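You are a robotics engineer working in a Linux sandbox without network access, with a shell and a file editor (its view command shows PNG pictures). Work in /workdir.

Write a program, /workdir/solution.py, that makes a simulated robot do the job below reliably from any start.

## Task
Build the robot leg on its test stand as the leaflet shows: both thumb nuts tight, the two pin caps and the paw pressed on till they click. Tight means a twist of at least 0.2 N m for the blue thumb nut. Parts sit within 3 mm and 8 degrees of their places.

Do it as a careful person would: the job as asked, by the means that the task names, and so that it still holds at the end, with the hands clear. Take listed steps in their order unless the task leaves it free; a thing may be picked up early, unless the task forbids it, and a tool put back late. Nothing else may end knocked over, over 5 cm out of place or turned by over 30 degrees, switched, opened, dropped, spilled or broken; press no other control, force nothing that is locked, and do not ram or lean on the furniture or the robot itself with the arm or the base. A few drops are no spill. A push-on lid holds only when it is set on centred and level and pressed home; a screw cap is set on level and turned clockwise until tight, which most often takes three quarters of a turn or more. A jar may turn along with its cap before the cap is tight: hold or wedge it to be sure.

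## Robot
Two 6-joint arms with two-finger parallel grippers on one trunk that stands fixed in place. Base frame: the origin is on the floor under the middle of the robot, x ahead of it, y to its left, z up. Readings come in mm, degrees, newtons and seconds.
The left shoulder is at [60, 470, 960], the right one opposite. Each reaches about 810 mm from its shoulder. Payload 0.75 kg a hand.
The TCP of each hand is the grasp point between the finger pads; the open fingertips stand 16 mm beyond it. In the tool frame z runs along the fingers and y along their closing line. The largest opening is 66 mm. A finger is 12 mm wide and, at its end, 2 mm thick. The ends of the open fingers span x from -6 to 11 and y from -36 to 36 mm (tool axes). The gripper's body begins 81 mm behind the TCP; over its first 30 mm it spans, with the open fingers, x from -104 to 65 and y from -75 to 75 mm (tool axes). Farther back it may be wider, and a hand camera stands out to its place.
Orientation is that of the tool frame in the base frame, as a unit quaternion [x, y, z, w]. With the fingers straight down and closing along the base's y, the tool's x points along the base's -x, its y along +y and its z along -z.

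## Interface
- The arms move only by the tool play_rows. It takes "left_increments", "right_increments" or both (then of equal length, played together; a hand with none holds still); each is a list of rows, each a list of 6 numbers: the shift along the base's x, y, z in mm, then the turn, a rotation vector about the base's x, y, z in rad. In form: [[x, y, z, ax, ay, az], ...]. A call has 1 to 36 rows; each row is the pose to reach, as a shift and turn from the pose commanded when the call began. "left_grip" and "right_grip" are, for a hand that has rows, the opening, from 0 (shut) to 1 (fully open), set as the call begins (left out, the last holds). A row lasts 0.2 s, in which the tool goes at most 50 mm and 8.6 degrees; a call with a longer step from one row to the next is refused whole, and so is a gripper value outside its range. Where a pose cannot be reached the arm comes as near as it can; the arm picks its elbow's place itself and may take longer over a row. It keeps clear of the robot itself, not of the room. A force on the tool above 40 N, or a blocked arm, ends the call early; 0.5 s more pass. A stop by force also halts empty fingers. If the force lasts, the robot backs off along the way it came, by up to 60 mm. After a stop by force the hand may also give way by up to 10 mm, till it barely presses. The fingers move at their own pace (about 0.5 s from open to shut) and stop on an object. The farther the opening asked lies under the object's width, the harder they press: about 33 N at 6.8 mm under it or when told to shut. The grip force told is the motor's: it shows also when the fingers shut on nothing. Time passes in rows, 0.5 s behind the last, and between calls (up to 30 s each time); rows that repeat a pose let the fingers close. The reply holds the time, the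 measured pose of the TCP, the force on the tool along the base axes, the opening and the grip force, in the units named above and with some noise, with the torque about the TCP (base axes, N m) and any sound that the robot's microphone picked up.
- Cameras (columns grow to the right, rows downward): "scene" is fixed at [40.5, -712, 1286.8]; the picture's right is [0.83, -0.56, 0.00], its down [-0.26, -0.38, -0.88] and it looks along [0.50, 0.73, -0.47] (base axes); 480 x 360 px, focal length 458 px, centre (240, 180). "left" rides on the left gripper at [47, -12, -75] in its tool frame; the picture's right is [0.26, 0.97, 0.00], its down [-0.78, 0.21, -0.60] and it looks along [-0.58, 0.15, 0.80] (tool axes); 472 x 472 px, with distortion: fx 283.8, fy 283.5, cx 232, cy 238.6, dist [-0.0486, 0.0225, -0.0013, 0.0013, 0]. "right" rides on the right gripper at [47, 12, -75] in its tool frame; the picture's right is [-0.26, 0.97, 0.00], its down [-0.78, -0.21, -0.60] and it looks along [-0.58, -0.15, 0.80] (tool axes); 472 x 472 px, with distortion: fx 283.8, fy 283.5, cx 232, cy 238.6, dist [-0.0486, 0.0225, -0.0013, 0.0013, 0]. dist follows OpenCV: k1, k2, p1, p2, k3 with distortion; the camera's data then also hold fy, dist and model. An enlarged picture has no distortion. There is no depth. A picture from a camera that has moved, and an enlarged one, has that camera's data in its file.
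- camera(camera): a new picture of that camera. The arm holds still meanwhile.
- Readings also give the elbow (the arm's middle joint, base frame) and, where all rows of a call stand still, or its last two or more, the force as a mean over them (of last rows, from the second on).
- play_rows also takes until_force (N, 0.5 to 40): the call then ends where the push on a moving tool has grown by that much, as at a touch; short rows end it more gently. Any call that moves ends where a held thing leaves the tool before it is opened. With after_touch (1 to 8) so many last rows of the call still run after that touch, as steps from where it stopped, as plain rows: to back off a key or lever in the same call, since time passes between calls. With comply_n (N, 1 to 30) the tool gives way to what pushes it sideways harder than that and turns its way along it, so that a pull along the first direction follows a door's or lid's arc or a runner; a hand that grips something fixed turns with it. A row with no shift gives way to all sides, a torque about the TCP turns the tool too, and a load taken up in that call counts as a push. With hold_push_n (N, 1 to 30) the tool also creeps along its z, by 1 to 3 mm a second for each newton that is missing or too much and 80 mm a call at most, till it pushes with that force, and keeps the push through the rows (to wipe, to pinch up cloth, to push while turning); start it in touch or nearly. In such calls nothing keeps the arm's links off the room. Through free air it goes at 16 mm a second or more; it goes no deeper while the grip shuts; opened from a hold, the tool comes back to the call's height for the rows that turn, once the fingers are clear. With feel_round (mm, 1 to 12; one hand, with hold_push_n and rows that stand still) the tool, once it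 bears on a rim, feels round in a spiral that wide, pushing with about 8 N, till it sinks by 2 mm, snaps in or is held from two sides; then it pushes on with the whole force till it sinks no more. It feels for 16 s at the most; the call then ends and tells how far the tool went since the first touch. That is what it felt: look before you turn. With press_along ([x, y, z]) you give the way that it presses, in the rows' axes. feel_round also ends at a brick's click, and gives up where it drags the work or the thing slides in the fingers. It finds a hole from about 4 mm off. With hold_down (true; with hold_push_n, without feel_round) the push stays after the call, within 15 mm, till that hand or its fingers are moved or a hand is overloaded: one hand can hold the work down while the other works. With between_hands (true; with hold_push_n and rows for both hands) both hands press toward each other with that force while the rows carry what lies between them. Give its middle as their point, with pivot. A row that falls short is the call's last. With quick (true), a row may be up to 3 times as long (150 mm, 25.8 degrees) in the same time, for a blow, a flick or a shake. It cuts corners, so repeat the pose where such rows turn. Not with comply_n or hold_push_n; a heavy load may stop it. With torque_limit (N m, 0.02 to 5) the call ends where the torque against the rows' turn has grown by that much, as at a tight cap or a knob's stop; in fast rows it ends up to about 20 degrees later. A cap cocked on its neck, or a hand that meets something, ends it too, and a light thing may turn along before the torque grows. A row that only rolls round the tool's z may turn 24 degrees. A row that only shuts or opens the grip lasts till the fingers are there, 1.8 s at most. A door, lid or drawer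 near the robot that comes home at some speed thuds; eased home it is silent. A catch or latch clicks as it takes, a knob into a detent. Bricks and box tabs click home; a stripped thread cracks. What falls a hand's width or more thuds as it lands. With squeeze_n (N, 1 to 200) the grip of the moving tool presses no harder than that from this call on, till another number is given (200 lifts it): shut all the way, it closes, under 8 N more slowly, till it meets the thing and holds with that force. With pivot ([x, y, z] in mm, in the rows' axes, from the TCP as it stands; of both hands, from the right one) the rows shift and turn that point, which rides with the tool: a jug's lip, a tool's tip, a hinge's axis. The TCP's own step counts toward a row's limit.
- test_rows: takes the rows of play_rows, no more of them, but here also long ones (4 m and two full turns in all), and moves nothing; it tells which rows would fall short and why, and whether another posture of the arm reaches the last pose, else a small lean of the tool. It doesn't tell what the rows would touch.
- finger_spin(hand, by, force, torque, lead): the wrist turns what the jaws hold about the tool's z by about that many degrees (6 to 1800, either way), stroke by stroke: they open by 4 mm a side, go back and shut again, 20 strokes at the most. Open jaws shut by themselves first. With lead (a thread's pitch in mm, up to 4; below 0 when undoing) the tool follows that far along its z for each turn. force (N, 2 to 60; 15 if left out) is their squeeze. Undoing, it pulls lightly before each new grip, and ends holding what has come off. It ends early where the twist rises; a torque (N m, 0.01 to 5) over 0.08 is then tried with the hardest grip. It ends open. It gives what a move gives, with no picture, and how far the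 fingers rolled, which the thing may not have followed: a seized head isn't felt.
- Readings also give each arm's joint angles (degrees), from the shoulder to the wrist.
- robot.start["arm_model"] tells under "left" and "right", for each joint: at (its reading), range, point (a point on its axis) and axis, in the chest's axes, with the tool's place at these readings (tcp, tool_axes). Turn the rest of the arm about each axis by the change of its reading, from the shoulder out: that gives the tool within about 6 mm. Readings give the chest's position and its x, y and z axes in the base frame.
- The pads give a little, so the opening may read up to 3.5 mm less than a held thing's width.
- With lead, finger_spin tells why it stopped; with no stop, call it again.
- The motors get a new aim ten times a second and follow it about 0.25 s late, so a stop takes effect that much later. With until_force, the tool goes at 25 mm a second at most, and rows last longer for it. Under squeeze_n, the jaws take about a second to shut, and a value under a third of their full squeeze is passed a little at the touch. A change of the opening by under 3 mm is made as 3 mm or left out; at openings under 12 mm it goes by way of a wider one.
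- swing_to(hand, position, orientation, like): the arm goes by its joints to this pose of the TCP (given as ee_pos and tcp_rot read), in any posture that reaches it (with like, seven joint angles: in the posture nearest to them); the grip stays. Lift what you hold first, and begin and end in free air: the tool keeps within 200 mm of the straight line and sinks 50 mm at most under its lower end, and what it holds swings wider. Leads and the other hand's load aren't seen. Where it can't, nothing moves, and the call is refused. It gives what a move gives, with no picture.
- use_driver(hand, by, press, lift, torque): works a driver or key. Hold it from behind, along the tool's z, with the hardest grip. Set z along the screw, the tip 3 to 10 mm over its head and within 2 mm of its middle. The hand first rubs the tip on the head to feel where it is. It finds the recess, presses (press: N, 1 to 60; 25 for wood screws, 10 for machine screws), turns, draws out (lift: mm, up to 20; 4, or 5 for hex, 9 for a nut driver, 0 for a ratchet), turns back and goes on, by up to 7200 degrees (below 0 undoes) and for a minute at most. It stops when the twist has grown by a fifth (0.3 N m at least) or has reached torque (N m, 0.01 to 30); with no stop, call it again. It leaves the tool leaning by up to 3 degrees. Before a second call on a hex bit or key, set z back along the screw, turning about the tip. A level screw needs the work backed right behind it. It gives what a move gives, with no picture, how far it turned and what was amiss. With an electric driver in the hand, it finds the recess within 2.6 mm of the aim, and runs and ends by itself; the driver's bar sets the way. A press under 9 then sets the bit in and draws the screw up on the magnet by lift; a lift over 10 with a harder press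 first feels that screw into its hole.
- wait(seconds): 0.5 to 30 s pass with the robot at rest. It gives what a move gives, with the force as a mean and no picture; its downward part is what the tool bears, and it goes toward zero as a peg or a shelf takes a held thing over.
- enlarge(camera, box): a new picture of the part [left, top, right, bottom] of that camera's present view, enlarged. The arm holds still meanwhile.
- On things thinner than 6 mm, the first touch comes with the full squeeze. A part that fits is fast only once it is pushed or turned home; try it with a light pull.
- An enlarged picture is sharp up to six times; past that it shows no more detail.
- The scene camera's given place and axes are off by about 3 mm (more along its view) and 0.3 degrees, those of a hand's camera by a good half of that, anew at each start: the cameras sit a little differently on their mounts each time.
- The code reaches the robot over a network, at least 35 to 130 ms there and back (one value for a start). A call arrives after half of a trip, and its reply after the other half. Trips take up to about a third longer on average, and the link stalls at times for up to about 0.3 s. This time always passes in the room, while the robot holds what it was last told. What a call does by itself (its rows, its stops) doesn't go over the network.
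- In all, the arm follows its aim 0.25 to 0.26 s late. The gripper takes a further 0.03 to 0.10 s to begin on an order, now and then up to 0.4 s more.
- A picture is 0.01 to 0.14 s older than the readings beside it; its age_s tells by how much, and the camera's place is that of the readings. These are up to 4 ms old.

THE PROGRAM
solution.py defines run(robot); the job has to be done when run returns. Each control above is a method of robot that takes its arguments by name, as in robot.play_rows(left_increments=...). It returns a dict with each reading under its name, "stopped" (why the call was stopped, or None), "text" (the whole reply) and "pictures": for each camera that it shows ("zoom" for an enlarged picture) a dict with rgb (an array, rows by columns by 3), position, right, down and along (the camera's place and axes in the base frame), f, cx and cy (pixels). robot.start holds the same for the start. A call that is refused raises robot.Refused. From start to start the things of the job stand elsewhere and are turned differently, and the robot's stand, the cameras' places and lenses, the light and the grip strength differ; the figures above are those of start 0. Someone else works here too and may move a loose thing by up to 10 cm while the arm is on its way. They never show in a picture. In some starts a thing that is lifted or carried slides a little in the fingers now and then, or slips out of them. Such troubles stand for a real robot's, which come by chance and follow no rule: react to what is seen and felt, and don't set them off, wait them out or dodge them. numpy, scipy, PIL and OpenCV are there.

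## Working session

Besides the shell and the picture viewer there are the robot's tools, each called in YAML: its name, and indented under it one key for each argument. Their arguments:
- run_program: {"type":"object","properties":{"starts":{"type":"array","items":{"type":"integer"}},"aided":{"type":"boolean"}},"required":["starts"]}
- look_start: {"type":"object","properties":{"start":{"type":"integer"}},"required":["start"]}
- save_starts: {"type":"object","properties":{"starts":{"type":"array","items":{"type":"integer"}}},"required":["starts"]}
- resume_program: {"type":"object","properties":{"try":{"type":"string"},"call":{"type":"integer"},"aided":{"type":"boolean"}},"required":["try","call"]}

Start 0 reads:
time_s: 0.0
left_ee_pos: [342.4, 88.5, 1041.7]
left_tcp_rot: [0.002, 1.0, 0.009, -0.007]
left_force: [0.5, -0.3, -0.1]
left_torque: [0.0, 0.02, -0.01]
left_opening: 66.1
left_grip_force: 0.1
left_joint angles: [53.5, 25.2, 0.0, 58.1, 0.1, 98.1, 53.2]
left_elbow: [168.1, 324.0, 1206.0]
right_ee_pos: [260.8, -123.9, 1084.9]
right_tcp_rot: [-0.002, 1.0, -0.009, -0.005]
right_force: [0.2, 0.2, 0.4]
right_torque: [-0.02, 0.01, -0.03]
right_opening: 66.1
right_grip_force: 0.0
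right_joint angles: [59.8, 9.2, 0.0, 73.5, 0.0, 98.5, 59.6]
right_elbow: [113.9, -378.1, 1247.0]
chest position: [0.0, 0.1, 959.9]
chest axes: [[1.0, 0.0, 0.0], [0.0, 1.0, 0.0], [0.0, 0.0, 1.0]]
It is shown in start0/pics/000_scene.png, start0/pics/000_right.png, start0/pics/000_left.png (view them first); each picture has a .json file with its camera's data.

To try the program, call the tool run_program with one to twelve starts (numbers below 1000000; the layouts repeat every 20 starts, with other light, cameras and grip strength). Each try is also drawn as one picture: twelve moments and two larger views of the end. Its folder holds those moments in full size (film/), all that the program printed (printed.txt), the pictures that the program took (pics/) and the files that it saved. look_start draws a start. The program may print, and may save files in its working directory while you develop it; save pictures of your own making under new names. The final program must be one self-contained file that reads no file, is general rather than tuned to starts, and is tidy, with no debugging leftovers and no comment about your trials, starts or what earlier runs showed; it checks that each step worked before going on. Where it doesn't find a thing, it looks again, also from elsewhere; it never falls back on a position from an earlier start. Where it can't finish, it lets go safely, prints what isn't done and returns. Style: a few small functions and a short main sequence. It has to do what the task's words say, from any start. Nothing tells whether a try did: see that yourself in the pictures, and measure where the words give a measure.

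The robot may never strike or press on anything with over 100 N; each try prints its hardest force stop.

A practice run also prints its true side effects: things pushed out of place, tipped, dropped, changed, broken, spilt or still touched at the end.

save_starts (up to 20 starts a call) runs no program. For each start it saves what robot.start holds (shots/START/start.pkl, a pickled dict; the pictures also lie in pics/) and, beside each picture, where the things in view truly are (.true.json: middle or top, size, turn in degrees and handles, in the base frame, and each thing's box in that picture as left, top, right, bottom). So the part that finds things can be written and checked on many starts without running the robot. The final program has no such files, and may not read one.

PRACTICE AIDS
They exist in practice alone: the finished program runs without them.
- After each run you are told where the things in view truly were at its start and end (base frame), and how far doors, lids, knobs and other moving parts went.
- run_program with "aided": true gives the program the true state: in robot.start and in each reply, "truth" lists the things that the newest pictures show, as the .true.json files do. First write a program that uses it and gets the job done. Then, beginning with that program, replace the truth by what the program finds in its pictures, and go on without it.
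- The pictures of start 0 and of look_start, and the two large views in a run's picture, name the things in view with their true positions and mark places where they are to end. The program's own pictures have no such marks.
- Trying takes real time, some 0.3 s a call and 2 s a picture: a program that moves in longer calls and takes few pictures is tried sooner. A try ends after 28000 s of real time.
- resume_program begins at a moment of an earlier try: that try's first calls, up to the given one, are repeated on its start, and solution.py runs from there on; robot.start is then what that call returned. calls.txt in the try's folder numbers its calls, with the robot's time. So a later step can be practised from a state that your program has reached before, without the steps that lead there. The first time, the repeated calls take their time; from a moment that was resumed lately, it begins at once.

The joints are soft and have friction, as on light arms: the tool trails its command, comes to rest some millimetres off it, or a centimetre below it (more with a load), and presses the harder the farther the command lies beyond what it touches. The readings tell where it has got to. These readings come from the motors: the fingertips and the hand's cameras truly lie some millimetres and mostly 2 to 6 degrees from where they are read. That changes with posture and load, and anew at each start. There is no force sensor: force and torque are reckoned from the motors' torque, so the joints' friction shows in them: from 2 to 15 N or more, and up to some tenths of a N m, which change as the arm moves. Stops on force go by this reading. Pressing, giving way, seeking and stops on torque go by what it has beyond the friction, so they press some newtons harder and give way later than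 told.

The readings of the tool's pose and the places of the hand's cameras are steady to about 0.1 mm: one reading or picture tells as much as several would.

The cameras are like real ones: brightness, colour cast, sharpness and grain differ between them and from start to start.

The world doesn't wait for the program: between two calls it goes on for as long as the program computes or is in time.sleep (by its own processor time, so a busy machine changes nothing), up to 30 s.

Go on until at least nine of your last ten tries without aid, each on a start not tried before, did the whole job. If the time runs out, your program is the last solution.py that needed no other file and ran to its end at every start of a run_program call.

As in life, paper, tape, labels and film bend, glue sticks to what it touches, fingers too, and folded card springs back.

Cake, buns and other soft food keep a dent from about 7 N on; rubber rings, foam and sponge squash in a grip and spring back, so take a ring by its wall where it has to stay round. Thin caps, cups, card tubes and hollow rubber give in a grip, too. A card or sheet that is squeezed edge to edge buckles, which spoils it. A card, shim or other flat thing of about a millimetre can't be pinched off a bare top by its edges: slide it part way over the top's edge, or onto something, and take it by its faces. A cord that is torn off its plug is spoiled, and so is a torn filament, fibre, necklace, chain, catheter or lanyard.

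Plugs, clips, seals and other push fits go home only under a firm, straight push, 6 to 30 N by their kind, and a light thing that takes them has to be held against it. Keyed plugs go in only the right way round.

```bash
cd /workdir; ls -laR . | head -50; cat start0/pics/*.json; nproc; free -g; python3 -V
```

```text
.:
total 16
drwxr-xr-x  4 agent agent 4096 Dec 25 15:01 .
drwxr-xr-x 22 root  root  4096 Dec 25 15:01 ..
drwxr-xr-x  2 agent agent 4096 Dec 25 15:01 pics
drwxr-xr-x  3 agent agent 4096 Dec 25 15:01 start0

./pics:
total 8
drwxr-xr-x 2 agent agent 4096 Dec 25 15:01 .
drwxr-xr-x 4 agent agent 4096 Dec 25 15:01 ..

./start0:
total 12
drwxr-xr-x 3 agent agent 4096 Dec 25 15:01 .
drwxr-xr-x 4 agent agent 4096 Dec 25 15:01 ..
drwxr-xr-x 2 agent agent 4096 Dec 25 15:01 pics

./start0/pics:
total 792
drwxr-xr-x 2 agent agent   4096 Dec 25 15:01 .
drwxr-xr-x 3 agent agent   4096 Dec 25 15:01 ..
-rw-r--r-- 1 agent agent    272 Jan  1  1970 000_left.json
-rw-r--r-- 1 agent agent 271801 Jan  1  1970 000_left.png
-rw-r--r-- 1 agent agent    275 Jan  1  1970 000_right.json
-rw-r--r-- 1 agent agent 263726 Jan  1  1970 000_right.png
-rw-r--r-- 1 agent agent    193 Jan  1  1970 000_scene.json
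-rw-r--r-- 1 agent agent 249796 Jan  1  1970 000_scene.png
{"position": [297.0, 74.5, 1117.1], "right": [-0.254, 0.967, 0.0208], "down": [0.7849, 0.1935, 0.5886], "along": [0.5652, 0.1659, -0.8081], "f": 283.8, "cx": 232.0, "cy": 238.6, "fy": 283.5, "dist": [-0.0486, 0.0225, -0.0013, 0.0013, 0], "model": "radial", "age_s": 0.021}{"position": [214.3, -109.9, 1161.0], "right": [0.2505, 0.9679, -0.0191], "down": [0.783, -0.191, 0.592], "along": [0.5694, -0.1633, -0.8057], "f": 283.8, "cx": 232.0, "cy": 238.6, "fy": 283.5, "dist": [-0.0486, 0.0225, -0.0013, 0.0013, 0], "model": "radial", "age_s": 0.034}{"position": [40.5, -712.0, 1286.8], "right": [0.8252, -0.5648, 0.0], "down": [-0.2634, -0.3848, -0.8846], "along": [0.4997, 0.73, -0.4663], "f": 458.4, "cx": 240.0, "cy": 180.0, "age_s": 0.02}2
               total        used        free      shared  buff/cache   available
Mem:               3           0           3           0           0           3
Swap:              0           0           0
Python 3.13.15
```

View /workdir/start0/pics/000_scene.png

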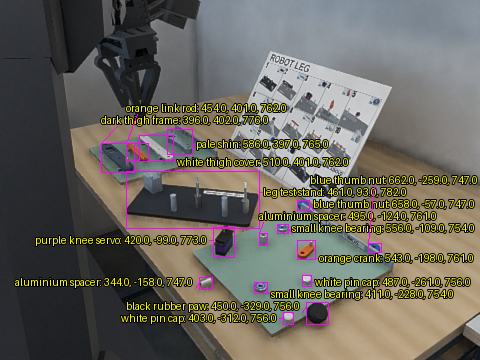

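View /workdir/start0/pics/000_right.png

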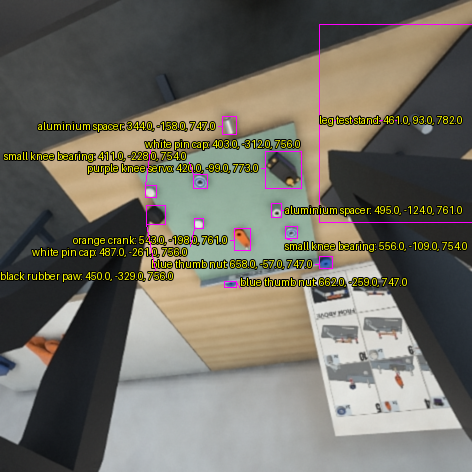

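View /workdir/start0/pics/000_left.png

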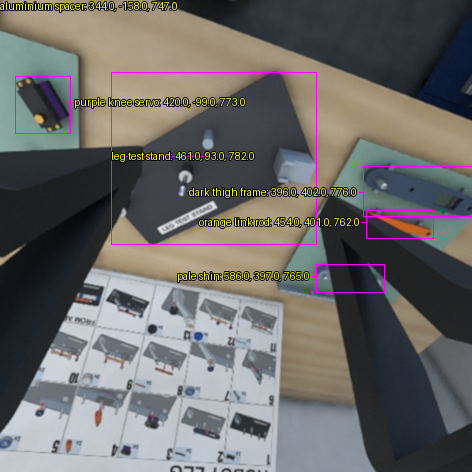

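save_starts:
  starts: [0,1,2,3,4,5,6,7,8,9,10,11,12,13,14,15,16,17,18,19]

```text
shots/0: start.pkl, pics/000_scene.true.json, pics/000_right.true.json, pics/000_left.true.json
shots/1: start.pkl, pics/000_scene.true.json, pics/000_right.true.json, pics/000_left.true.json
shots/2: start.pkl, pics/000_scene.true.json, pics/000_right.true.json, pics/000_left.true.json
shots/3: start.pkl, pics/000_scene.true.json, pics/000_right.true.json, pics/000_left.true.json
shots/4: start.pkl, pics/000_scene.true.json, pics/000_right.true.json, pics/000_left.true.json
shots/5: start.pkl, pics/000_scene.true.json, pics/000_right.true.json, pics/000_left.true.json
shots/6: start.pkl, pics/000_scene.true.json, pics/000_right.true.json, pics/000_left.true.json
shots/7: start.pkl, pics/000_scene.true.json, pics/000_right.true.json, pics/000_left.true.json
shots/8: start.pkl, pics/000_scene.true.json, pics/000_right.true.json, pics/000_left.true.json
shots/9: start.pkl, pics/000_scene.true.json, pics/000_right.true.json, pics/000_left.true.json
shots/10: start.pkl, pics/000_scene.true.json, pics/000_right.true.json, pics/000_left.true.json
shots/11: start.pkl, pics/000_scene.true.json, pics/000_right.true.json, pics/000_left.true.json
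shots/12: start.pkl, pics/000_scene.true.json, pics/000_right.true.json, pics/000_left.true.json
shots/13: start.pkl, pics/000_scene.true.json, pics/000_right.true.json, pics/000_left.true.json
shots/14: start.pkl, pics/000_scene.true.json, pics/000_right.true.json, pics/000_left.true.json
shots/15: start.pkl, pics/000_scene.true.json, pics/000_right.true.json, pics/000_left.true.json
shots/16: start.pkl, pics/000_scene.true.json, pics/000_right.true.json, pics/000_left.true.json
shots/17: start.pkl, pics/000_scene.true.json, pics/000_right.true.json, pics/000_left.true.json
shots/18: start.pkl, pics/000_scene.true.json, pics/000_right.true.json, pics/000_left.true.json
shots/19: start.pkl, pics/000_scene.true.json, pics/000_right.true.json, pics/000_left.true.json
```

```bash
cd /workdir; cat > solution.py <<'EOF'
import numpy as np
from PIL import Image
def run(robot):
    print({k:(v if k!='pictures' else None) for k,v in robot.start.items()})
    k=0
    for box in [[230,40,400,210],[255,45,335,125],[315,60,395,140],[240,90,320,170],[300,110,380,190],[120,150,270,240],[80,110,210,190],[190,200,390,340]]:
        r=robot.enlarge(camera='scene',box=box)
        print(r['text'])
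        print({k:v for k,v in r['pictures']['zoom'].items() if k!='rgb'}, r['pictures']['zoom']['rgb'].shape)
    for box in [[0,260,290,470],[100,60,330,290]]:
        r=robot.enlarge(camera='left',box=box)
        print(r['text'])
        print({k:v for k,v in r['pictures']['zoom'].items() if k!='rgb'}, r['pictures']['zoom']['rgb'].shape)
EOF
```

```text
(no output)
```

run_program:
  starts: [0]
  aided: true

```text
start 0: the program ran to its end; ended at 1 s after 10 calls; force stops 0; side effects: none; picture: runs/002_start0/film.png
truly, at the start (base frame, mm): leg test stand middle [461.0, 93.0, 782.0], turned 134.0 degrees; dark thigh frame middle [396.0, 402.0, 776.0], turned -91.0 degrees; purple knee servo middle [420.0, -99.0, 773.0], turned 33.0 degrees; orange crank middle [543.0, -198.0, 761.0], turned -101.0 degrees; small knee bearing middle [411.0, -228.0, 754.0], turned -95.0 degrees; small knee bearing middle [556.0, -109.0, 754.0], turned 81.0 degrees; pale shin middle [586.0, 397.0, 765.0], turned -51.0 degrees; orange link rod middle [454.0, 401.0, 762.0], turned -91.0 degrees; aluminium spacer middle [495.0, -124.0, 761.0], turned 29.0 degrees; aluminium spacer middle [344.0, -158.0, 747.0], turned 90.0 degrees; white thigh cover middle [510.0, 401.0, 762.0], turned -91.0 degrees; white pin cap middle [487.0, -261.0, 756.0], turned -2.0 degrees; white pin cap middle [403.0, -312.0, 756.0], turned 71.0 degrees; blue thumb nut middle [658.0, -57.0, 747.0], turned -80.0 degrees; blue thumb nut middle [662.0, -259.0, 747.0], turned 18.0 degrees; black rubber paw middle [450.0, -329.0, 756.0], turned -151.0 degrees
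truly, at the end (base frame, mm): leg test stand middle [461.0, 93.0, 782.0], turned 134.0 degrees; dark thigh frame middle [396.0, 402.0, 776.0], turned -91.0 degrees; purple knee servo middle [420.0, -99.0, 773.0], turned 33.0 degrees; orange crank middle [543.0, -198.0, 761.0], turned -101.0 degrees; small knee bearing middle [411.0, -228.0, 754.0], turned -95.0 degrees; small knee bearing middle [556.0, -109.0, 754.0], turned 81.0 degrees; pale shin middle [586.0, 397.0, 765.0], turned -51.0 degrees; orange link rod middle [454.0, 401.0, 762.0], turned -91.0 degrees; aluminium spacer middle [495.0, -124.0, 761.0], turned 29.0 degrees; aluminium spacer middle [344.0, -158.0, 747.0], turned 90.0 degrees; white thigh cover middle [510.0, 401.0, 762.0], turned -91.0 degrees; white pin cap middle [487.0, -261.0, 756.0], turned -2.0 degrees; white pin cap middle [403.0, -312.0, 756.0], turned 71.0 degrees; blue thumb nut middle [658.0, -57.0, 747.0], turned -80.0 degrees; blue thumb nut middle [662.0, -259.0, 747.0], turned 18.0 degrees; black rubber paw middle [450.0, -329.0, 756.0], turned -151.0 degrees
rray([-0.2634, -0.3848, -0.8846]), 'along': array([ 0.4997,  0.73  , -0.4663]), 'f': 2062.7, 'cx': -7.5, 'cy': 607.5, 'age_s': 0.039} (360, 480, 3)
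4.50 times; it has an f, cx and cy of its own
{'position': array([  40.5, -712. , 1286.8]), 'right': array([ 0.8252, -0.5648,  0.    ]), 'down': array([-0.2634, -0.3848, -0.8846]), 'along': array([ 0.4997,  0.73  , -0.4663]), 'f': 2062.7, 'cx': -277.5, 'cy': 540.0, 'age_s': 0.046} (360, 480, 3)
4.50 times; it has an f, cx and cy of its own
{'position': array([  40.5, -712. , 1286.8]), 'right': array([ 0.8252, -0.5648,  0.    ]), 'down': array([-0.2634, -0.3848, -0.8846]), 'along': array([ 0.4997,  0.73  , -0.4663]), 'f': 2062.7, 'cx': 60.0, 'cy': 405.0, 'age_s': 0.019} (360, 480, 3)
4.50 times; it has an f, cx and cy of its own
{'position': array([  40.5, -712. , 1286.8]), 'right': array([ 0.8252, -0.5648,  0.    ]), 'down': array([-0.2634, -0.3848, -0.8846]), 'along': array([ 0.4997,  0.73  , -0.4663]), 'f': 2062.7, 'cx': -210.0, 'cy': 315.0, 'age_s': 0.049} (360, 480, 3)
3.20 times; it has an f, cx and cy of its own
{'position': array([  40.5, -712. , 1286.8]), 'right': array([ 0.8252, -0.5648,  0.    ]), 'down': array([-0.2634, -0.3848, -0.8846]), 'along': array([ 0.4997,  0.73  , -0.4663]), 'f': 1466.8, 'cx': 384.0, 'cy': 132.0, 'age_s': 0.021} (360, 480, 3)
3.69 times; it has an f, cx and cy of its own
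{'position': array([  40.5, -712. , 1286.8]), 'right': array([ 0.8252, -0.5648,  0.    ]), 'down': array([-0.2634, -0.3848, -0.8846]), 'along': array([ 0.4997,  0.73  , -0.4663]), 'f': 1692.5, 'cx': 590.8, 'cy': 290.8, 'age_s': 0.018} (360, 480, 3)
2.40 times; it has an f, cx and cy of its own
{'position': array([  40.5, -712. , 1286.8]), 'right': array([ 0.8252, -0.5648,  0.    ]), 'down': array([-0.2634, -0.3848, -0.8846]), 'along': array([ 0.4997,  0.73  , -0.4663]), 'f': 1100.1, 'cx': 120.0, 'cy': -36.0, 'age_s': 0.048} (360, 480, 3)
1.58 times; it has an f, cx and cy of its own
{'position': array([ 297.2,   74. , 1117.1]), 'right': array([-0.2541,  0.967 ,  0.018 ]), 'down': array([0.7836, 0.1949, 0.5899]), 'along': array([ 0.5669,  0.1639, -0.8073]), 'f': 448.6, 'cx': 378.2, 'cy': 79.2, 'age_s': 0.032} (472, 472, 3)
2.01 times; it has an f, cx and cy of its own
{'position': array([ 297.2,   74. , 1117.1]), 'right': array([-0.2541,  0.967 ,  0.018 ]), 'down': array([0.7836, 0.1949, 0.5899]), 'along': array([ 0.5669,  0.1639, -0.8073]), 'f': 570.9, 'cx': 271.7, 'cy': 366.9, 'age_s': 0.038} (472, 472, 3)
```

```bash
cd /workdir; ls -R runs | head -80; head -c 9000 runs/002_start0/printed.txt; cat runs/002_start0/calls.txt; cat shots/0/pics/000_scene.true.json
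```

```text
runs:
002_start0

runs/002_start0:
calls.txt
film
film.png
pics
printed.txt
solution.py

runs/002_start0/film:
00_0s.png
01_0s.png
02_0s.png
03_0s.png
04_0s.png
05_0s.png
06_1s.png
07_1s.png
08_1s.png
09_1s.png
10_1s.png
11_1s.png

runs/002_start0/pics:
000_left.json
000_left.png
000_right.json
000_right.png
000_scene.json
000_scene.png
001_zoom.json
001_zoom.png
002_zoom.json
002_zoom.png
003_zoom.json
003_zoom.png
004_zoom.json
004_zoom.png
005_zoom.json
005_zoom.png
006_zoom.json
006_zoom.png
007_zoom.json
007_zoom.png
008_zoom.json
008_zoom.png
009_zoom.json
009_zoom.png
010_zoom.json
010_zoom.png
{'stopped': None, 'text': 'time_s: 0.0\nleft_ee_pos: [342.4, 88.5, 1041.7]\nleft_tcp_rot: [0.002, 1.0, 0.009, -0.007]\nleft_force: [0.5, -0.3, -0.1]\nleft_torque: [0.0, 0.02, -0.01]\nleft_opening: 66.1\nleft_grip_force: 0.1\nleft_joint angles: [53.5, 25.2, 0.0, 58.1, 0.1, 98.1, 53.2]\nleft_elbow: [168.1, 324.0, 1206.0]\nright_ee_pos: [260.8, -123.9, 1084.9]\nright_tcp_rot: [-0.002, 1.0, -0.009, -0.005]\nright_force: [0.2, 0.2, 0.4]\nright_torque: [-0.02, 0.01, -0.03]\nright_opening: 66.1\nright_grip_force: 0.0\nright_joint angles: [59.8, 9.2, 0.0, 73.5, 0.0, 98.5, 59.6]\nright_elbow: [113.9, -378.1, 1247.0]\nchest position: [0.0, 0.1, 959.9]\nchest axes: [[1.0, 0.0, 0.0], [0.0, 1.0, 0.0], [0.0, 0.0, 1.0]]', 'time_s': 0.0, 'left_ee_pos': [342.4, 88.5, 1041.7], 'left_tcp_rot': [0.002, 1.0, 0.009, -0.007], 'left_force': [0.5, -0.3, -0.1], 'left_torque': [0.0, 0.02, -0.01], 'left_opening': 66.1, 'left_grip_force': 0.1, 'left_joint angles': [53.5, 25.2, 0.0, 58.1, 0.1, 98.1, 53.2], 'left_elbow': [168.1, 324.0, 1206.0], 'right_ee_pos': [260.8, -123.9, 1084.9], 'right_tcp_rot': [-0.002, 1.0, -0.009, -0.005], 'right_force': [0.2, 0.2, 0.4], 'right_torque': [-0.02, 0.01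, -0.03], 'right_opening': 66.1, 'right_grip_force': 0.0, 'right_joint angles': [59.8, 9.2, 0.0, 73.5, 0.0, 98.5, 59.6], 'right_elbow': [113.9, -378.1, 1247.0], 'chest position': [0.0, 0.1, 959.9], 'chest axes': [[1.0, 0.0, 0.0], [0.0, 1.0, 0.0], [0.0, 0.0, 1.0]], 'truth': [{'name': 'leg test stand', 'centre': [461.0, 93.0, 782.0], 'size': [280.0, 136.0, 84.0], 'yaw': 134.0, 'tilt': 0, 'foot_top_z': [740.0, 824.0]}, {'name': 'dark thigh frame', 'centre': [396.0, 402.0, 776.0], 'size': [195.0, 35.0, 34.0], 'yaw': -91.0, 'tilt': 0, 'foot_top_z': [759.0, 792.0]}, {'name': 'purple knee servo', 'centre': [420.0, -99.0, 773.0], 'size': [54.0, 20.0, 44.0], 'yaw': 33.0, 'tilt': 0, 'foot_top_z': [751.0, 795.0]}, {'name': 'orange crank', 'centre': [543.0, -198.0, 761.0], 'size': [28.0, 42.0, 21.0], 'yaw': -101.0, 'tilt': 0, 'foot_top_z': [751.0, 772.0]}, {'name': 'small knee bearing', 'centre': [411.0, -228.0, 754.0], 'size': [22.0, 22.0, 7.0], 'yaw': -95.0, 'tilt': 0, 'foot_top_z': [751.0, 758.0]}, {'name': 'small knee bearing', 'centre': [556.0, -109.0, 754.0], 'size': [22.0, 22.0, 7.0], 'yaw': 81.0, 'tilt': 0, 'foot_top_z': [751.0, 758.0]}, {'name': 'pale shin', 'centre': [586.0, 397.0, 765.0], 'size': [106.0, 108.0, 28.0], 'yaw': -51.0, 'tilt': 0, 'foot_top_z': [751.0, 779.0]}, {'name': 'orange link rod', 'centre': [454.0, 401.0, 762.0], 'size': [129.0, 14.0, 6.0], 'yaw': -91.0, 'tilt': 0, 'foot_top_z': [759.0, 765.0]}, {'name': 'aluminium spacer', 'centre': [495.0, -124.0, 761.0], 'size': [15.0, 15.0, 20.0], 'yaw': 29.0, 'tilt': 0, 'foot_top_z': [751.0, 771.0]}, {'name': 'aluminium spacer', 'centre': [344.0, -158.0, 747.0], 'size': [15.0, 15.0, 20.0], 'yaw': 90.0, 'tilt': 90, 'foot_top_z': [737.0, 757.0]}, {'name': 'white thigh cover', 'centre': [510.0, 401.0, 762.0], 'size':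 [192.0, 25.0, 6.0], 'yaw': -91.0, 'tilt': 0, 'foot_top_z': [759.0, 765.0]}, {'name': 'white pin cap', 'centre': [487.0, -261.0, 756.0], 'size': [16.0, 16.0, 11.0], 'yaw': -2.0, 'tilt': 0, 'foot_top_z': [751.0, 762.0]}, {'name': 'white pin cap', 'centre': [403.0, -312.0, 756.0], 'size': [16.0, 16.0, 11.0], 'yaw': 71.0, 'tilt': 0, 'foot_top_z': [751.0, 762.0]}, {'name': 'blue thumb nut', 'centre': [658.0, -57.0, 747.0], 'size': [26.0, 26.0, 15.0], 'yaw': -80.0, 'tilt': 0, 'foot_top_z': [740.0, 755.0]}, {'name': 'blue thumb nut', 'centre': [662.0, -259.0, 747.0], 'size': [26.0, 26.0, 15.0], 'yaw': 18.0, 'tilt': 0, 'foot_top_z': [740.0, 755.0]}, {'name': 'black rubber paw', 'centre': [450.0, -329.0, 756.0], 'size': [32.0, 32.0, 18.0], 'yaw': -151.0, 'tilt': 33, 'foot_top_z': [736.0, 776.0]}], 'pictures': None, 'arm_model': {'left': {'at': [53.45, 25.15, 0.0, 58.11, 0.1, 98.07, 53.24], 'range': [[-175.0, 175.0], [-104.0, 70.0], [0.0, 0.0], [2.0, 178.0], [-175.0, 175.0], [-105.0, 126.0], [-175.0, 175.0]], 'point': [[60.0, 470.0, -48.0], [60.0, 470.0, 0.0], [60.0, 470.0, 0.0], [168.0, 324.3, 246.2], [286.3, 164.7, 269.7], [345.4, 84.9, 281.5], [343.8, 86.8, 176.7]], 'axis': [[0.0, 0.0, -1.0], [0.8034, 0.5955, 0.0], [0.0, 0.0, 0.0], [0.8034, 0.5955, 0.0], [-0.5914, 0.7978, -0.1174], [0.8035, 0.5953, -0.0017], [0.0152, -0.0176, 0.9997]], 'slides': [False, False, False, False, False, False, False], 'tcp': [342.5, 88.4, 81.8], 'tool_axes': [[-0.9999, 0.003, 0.0144], [0.0032, 0.9998, 0.0175], [-0.0144, 0.0176, -0.9997]]}, 'right': {'at': [59.85, 9.23, 0.0, 73.48, 0.04, 98.46, 59.58], 'range': [[-175.0, 175.0], [-104.0, 70.0], [0.0, 0.0], [2.0, 178.0], [-175.0, 175.0], [-105.0, 126.0], [-175.0, 175.0]], 'point': [[60.0, -470.0, -48.1], [60.0, -470.0, 0.0], [60.0, -470.0, 0.0], [113.7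, -377.6, 286.6], [213.4, -206.0, 311.9], [263.2, -120.2, 324.6], [262.0, -122.1, 219.9]], 'axis': [[0.0, 0.0, 1.0], [-0.8647, 0.5023, 0.0], [0.0, 0.0, 0.0], [-0.8647, 0.5023, 0.0], [0.4983, 0.8577, 0.1268], [-0.8647, 0.5022, 0.0007], [-0.0109, -0.0173, -0.9998]], 'slides': [False, False, False, False, False, False, False], 'tcp': [261.1, -123.7, 124.9], 'tool_axes': [[-0.9999, -0.0039, 0.0102], [-0.0041, 0.9998, -0.0173], [-0.0101, -0.0173, -0.9998]]}}}
2.12 times; it has an f, cx and cy of its own
{'position': array([  40.5, -712. , 1286.8]), 'right': array([ 0.8252, -0.5648,  0.    ]), 'down': array([-0.2634, -0.3848, -0.8846]), 'along': array([ 0.4997,  0.73  , -0.4663]), 'f': 970.7, 'cx': 81.2, 'cy': 296.5, 'age_s': 0.02} (360, 480, 3)
4.50 times; it has an f, cx and cy of its own
{'position': array([  40.5, -712. , 1286.8]), 'right': array([ 0.8252, -0.5648,  0.    ]), 'down': array([-0.2634, -0.3848, -0.8846]), 'along': array([ 0.4997,  0.73  , -0.4663]), 'f': 2062.7, 'cx': -7.5, 'cy': 607.5, 'age_s': 0.039} (360, 480, 3)
4.50 times; it has an f, cx and cy of its own
{'position': array([  40.5, -712. , 1286.8]), 'right': array([ 0.8252, -0.5648,  0.    ]), 'down': array([-0.2634, -0.3848, -0.8846]), 'along': array([ 0.4997,  0.73  , -0.4663]), 'f': 2062.7, 'cx': -277.5, 'cy': 540.0, 'age_s': 0.046} (360, 480, 3)
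4.50 times; it has an f, cx and cy of its own
{'position': array([  40.5, -712. , 1286.8]), 'right': array([ 0.8252, -0.5648,  0.    ]), 'down': array([-0.2634, -0.3848, -0.8846]), 'along': array([ 0.4997,  0.73  , -0.4663]), 'f': 2062.7, 'cx': 60.0, 'cy': 405.0, 'age_s': 0.019} (360, 480, 3)
4.50 times; it has an f, cx and cy of its own
{'position': array([  40.5, -712. , 1286.8]), 'right': array([ 0.8252, -0.5648,  0.    ]), 'down': array([-0.2634, -0.3848, -0.8846]), 'along': array([ 0.4997,  0.73  , -0.4663]), 'f': 2062.7, 'cx': -210.0, 'cy': 315.0, 'age_s': 0.049} (360, 480, 3)
3.20 times; it has an f, cx and cy of its own
{'position': array([  40.5, -712. , 1286.8]), 'right': array([ 0.8252, -0.5648,  0.    ]), 'down': array([-0.2634, -0.3848, -0.8846]), 'along': array([ 0.4997,  0.73  , -0.4663]), 'f': 1466.8, 'cx': 384.0, 'cy': 132.0, 'age_s': 0.021} (360, 480, 3)
3.69 times; it has an f, cx and cy of its own
{'position': array([  40.5, -712. , 1286.8]), 'right': array([ 0.8252, -0.5648,  0.    ]), 'down': array([-0.2634, -0.3848, -0.8846]), 'along': array([ 0.4997,  0.73  , -0.4663]), 'f': 1692.5, 'cx': 590.8, 'cy': 290.8, 'age_s': 0.018} (360, 480, 3)
2.40 times; it has an f, cx and cy of its own
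{'position': array([  40.5, -712. , 1286.8]), 'right': array([ 0.8252, -0.5648,  0.    ]), 'down': array([-0.2634, -0.3848, -0.8846]), 'along': array([ 0.4997,  0.73  , -0.4663]), 'f': 1100.1, 'cx': 120.0, 'cy': -36.0, 'age_s': 0.048} (360, 480, 3)
1.58 times; it has an f, cx and cy of its own
{'position': array([ 297.2,   74. , 1117.1]), 'right': array([-0.2541,  0.967 ,  0.018 ]), 'down': array([0.7836, 0.1949, 0.5899]), 'along': array([ 0.5669,  0.1639, -0.8073]), 'f': 448.6, 'cx': 378.2, 'cy': 79.2, 'age_s': 0.032} (472, 472, 3)
2.01 times; it has an f, cx and cy of its own
{'position': array([ 297.2,   74. , 1117.1]), 'right': array([-0.2541,  0.967 ,  0.018 ]), 'down': array([0.7836, 0.1949, 0.5899]), 'along': array([ 0.5669,  0.1639, -0.8073]), 'f': 570.9, 'cx': 271.7, 'cy': 366.9, 'age_s': 0.038} (472, 472, 3)
1 0.1 s enlarge
2 0.2 s enlarge
3 0.4 s enlarge
4 0.5 s enlarge
5 0.6 s enlarge
6 0.8 s enlarge
7 0.9 s enlarge
8 1.0 s enlarge
9 1.2 s enlarge
10 1.3 s enlarge
{"time_s": 0.0, "things": [{"name": "leg test stand", "centre": [461.0, 93.0, 782.0], "size": [280.0, 136.0, 84.0], "yaw": 134.0, "tilt": 0, "foot_top_z": [740.0, 824.0], "box": [126, 171, 259, 228]}, {"name": "dark thigh frame", "centre": [396.0, 402.0, 776.0], "size": [195.0, 35.0, 34.0], "yaw": -91.0, "tilt": 0, "foot_top_z": [759.0, 792.0], "box": [101, 143, 134, 172]}, {"name": "purple knee servo", "centre": [420.0, -99.0, 773.0], "size": [54.0, 20.0, 44.0], "yaw": 33.0, "tilt": 0, "foot_top_z": [751.0, 795.0], "box": [213, 227, 234, 257]}, {"name": "orange crank", "centre": [543.0, -198.0, 761.0], "size": [28.0, 42.0, 21.0], "yaw": -101.0, "tilt": 0, "foot_top_z": [751.0, 772.0], "box": [297, 240, 315, 259]}, {"name": "small knee bearing", "centre": [411.0, -228.0, 754.0], "size": [22.0, 22.0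, 7.0], "yaw": -95.0, "tilt": 0, "foot_top_z": [751.0, 758.0], "box": [254, 282, 267, 293]}, {"name": "small knee bearing", "centre": [556.0, -109.0, 754.0], "size": [22.0, 22.0, 7.0], "yaw": 81.0, "tilt": 0, "foot_top_z": [751.0, 758.0], "box": [277, 224, 288, 233]}, {"name": "pale shin", "centre": [586.0, 397.0, 765.0], "size": [106.0, 108.0, 28.0], "yaw": -51.0, "tilt": 0, "foot_top_z": [751.0, 779.0], "box": [167, 129, 192, 154]}, {"name": "orange link rod", "centre": [454.0, 401.0, 762.0], "size": [129.0, 14.0, 6.0], "yaw": -91.0, "tilt": 0, "foot_top_z": [759.0, 765.0], "box": [126, 143, 148, 161]}, {"name": "aluminium spacer", "centre": [495.0, -124.0, 761.0], "size": [15.0, 15.0, 20.0], "yaw": 29.0, "tilt": 0, "foot_top_z": [751.0, 771.0], "box": [259, 233, 267, 245]}, {"name": "aluminium spacer", "centre": [344.0, -158.0, 747.0], "size": [15.0, 15.0, 20.0], "yaw": 90.0, "tilt": 90, "foot_top_z": [737.0, 757.0], "box": [199, 277, 212, 289]}, {"name": "white thigh cover", "centre": [510.0, 401.0, 762.0], "size": [192.0, 25.0, 6.0], "yaw": -91.0, "tilt": 0, "foot_top_z": [759.0, 765.0], "box": [139, 135, 173, 161]}, {"name": "white pin cap", "centre": [487.0, -261.0, 756.0], "size": [16.0, 16.0, 11.0], "yaw": -2.0, "tilt": 0, "foot_top_z": [751.0, 762.0], "box": [302, 275, 311, 286]}, {"name": "white pin cap", "centre": [403.0, -312.0, 756.0], "size": [16.0, 16.0, 11.0], "yaw": 71.0, "tilt": 0, "foot_top_z": [751.0, 762.0], "box": [283, 312, 293, 324]}, {"name": "blue thumb nut", "centre": [658.0, -57.0, 747.0], "size": [26.0, 26.0, 15.0], "yaw": -80.0, "tilt": 0, "foot_top_z": [740.0, 755.0], "box": [297, 200, 309, 210]}, {"name": "blue thumb nut", "centre": [662.0, -259.0, 747.0], "size": [26.0, 26.0, 15.0], "yaw": 18.0, "tilt": 0, "foot_top_z": [740.0, 755.0], "box":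 [368, 243, 381, 252]}, {"name": "black rubber paw", "centre": [450.0, -329.0, 756.0], "size": [32.0, 32.0, 18.0], "yaw": -151.0, "tilt": 33, "foot_top_z": [736.0, 776.0], "box": [306, 302, 328, 324]}]}
```

View /workdir/runs/002_start0/film.png

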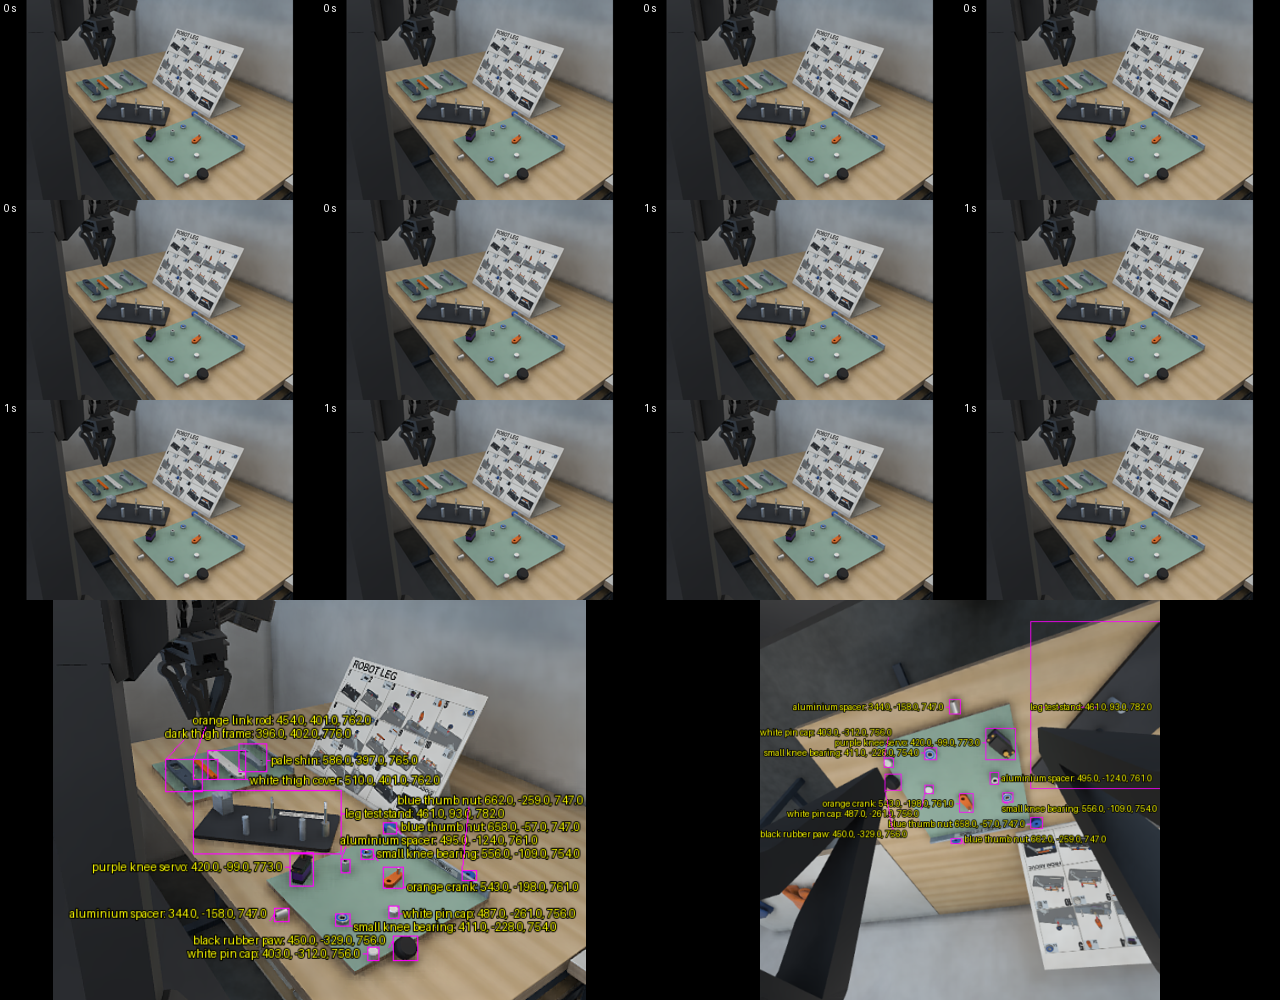

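```bash
cd /workdir; mkdir -p v; cat > mont.py <<'EOF'
import sys
from PIL import Image, ImageDraw
def mont(files,out,cols=2,scale=1.0,labels=True):
    ims=[Image.open(f).convert('RGB') if isinstance(f,str) else Image.fromarray(f) for f in files]
    ims=[i.resize((int(i.width*scale),int(i.height*scale)),Image.LANCZOS) for i in ims]
    w=max(i.width for i in ims);h=max(i.height for i in ims)
    rows=(len(ims)+cols-1)//cols
    M=Image.new('RGB',(w*cols,h*rows))
    d=ImageDraw.Draw(M)
    for k,i in enumerate(ims):
        M.paste(i,((k%cols)*w,(k//cols)*h))
        if labels: d.text(((k%cols)*w+3,(k//cols)*h+3),files[k][-28:] if isinstance(files[k],str) else str(k),fill=(255,255,0))
    M.save(out)
if __name__=='__main__':
    mont(sys.argv[4:],sys.argv[1],int(sys.argv[2]),float(sys.argv[3]))
EOF
python3 mont.py v/a.png 2 1.6 runs/002_start0/pics/00[2-5]_zoom.png; python3 mont.py v/b.png 2 1.6 runs/002_start0/pics/00[6-8]_zoom.png runs/002_start0/pics/010_zoom.png
```

```text
(no output)
```

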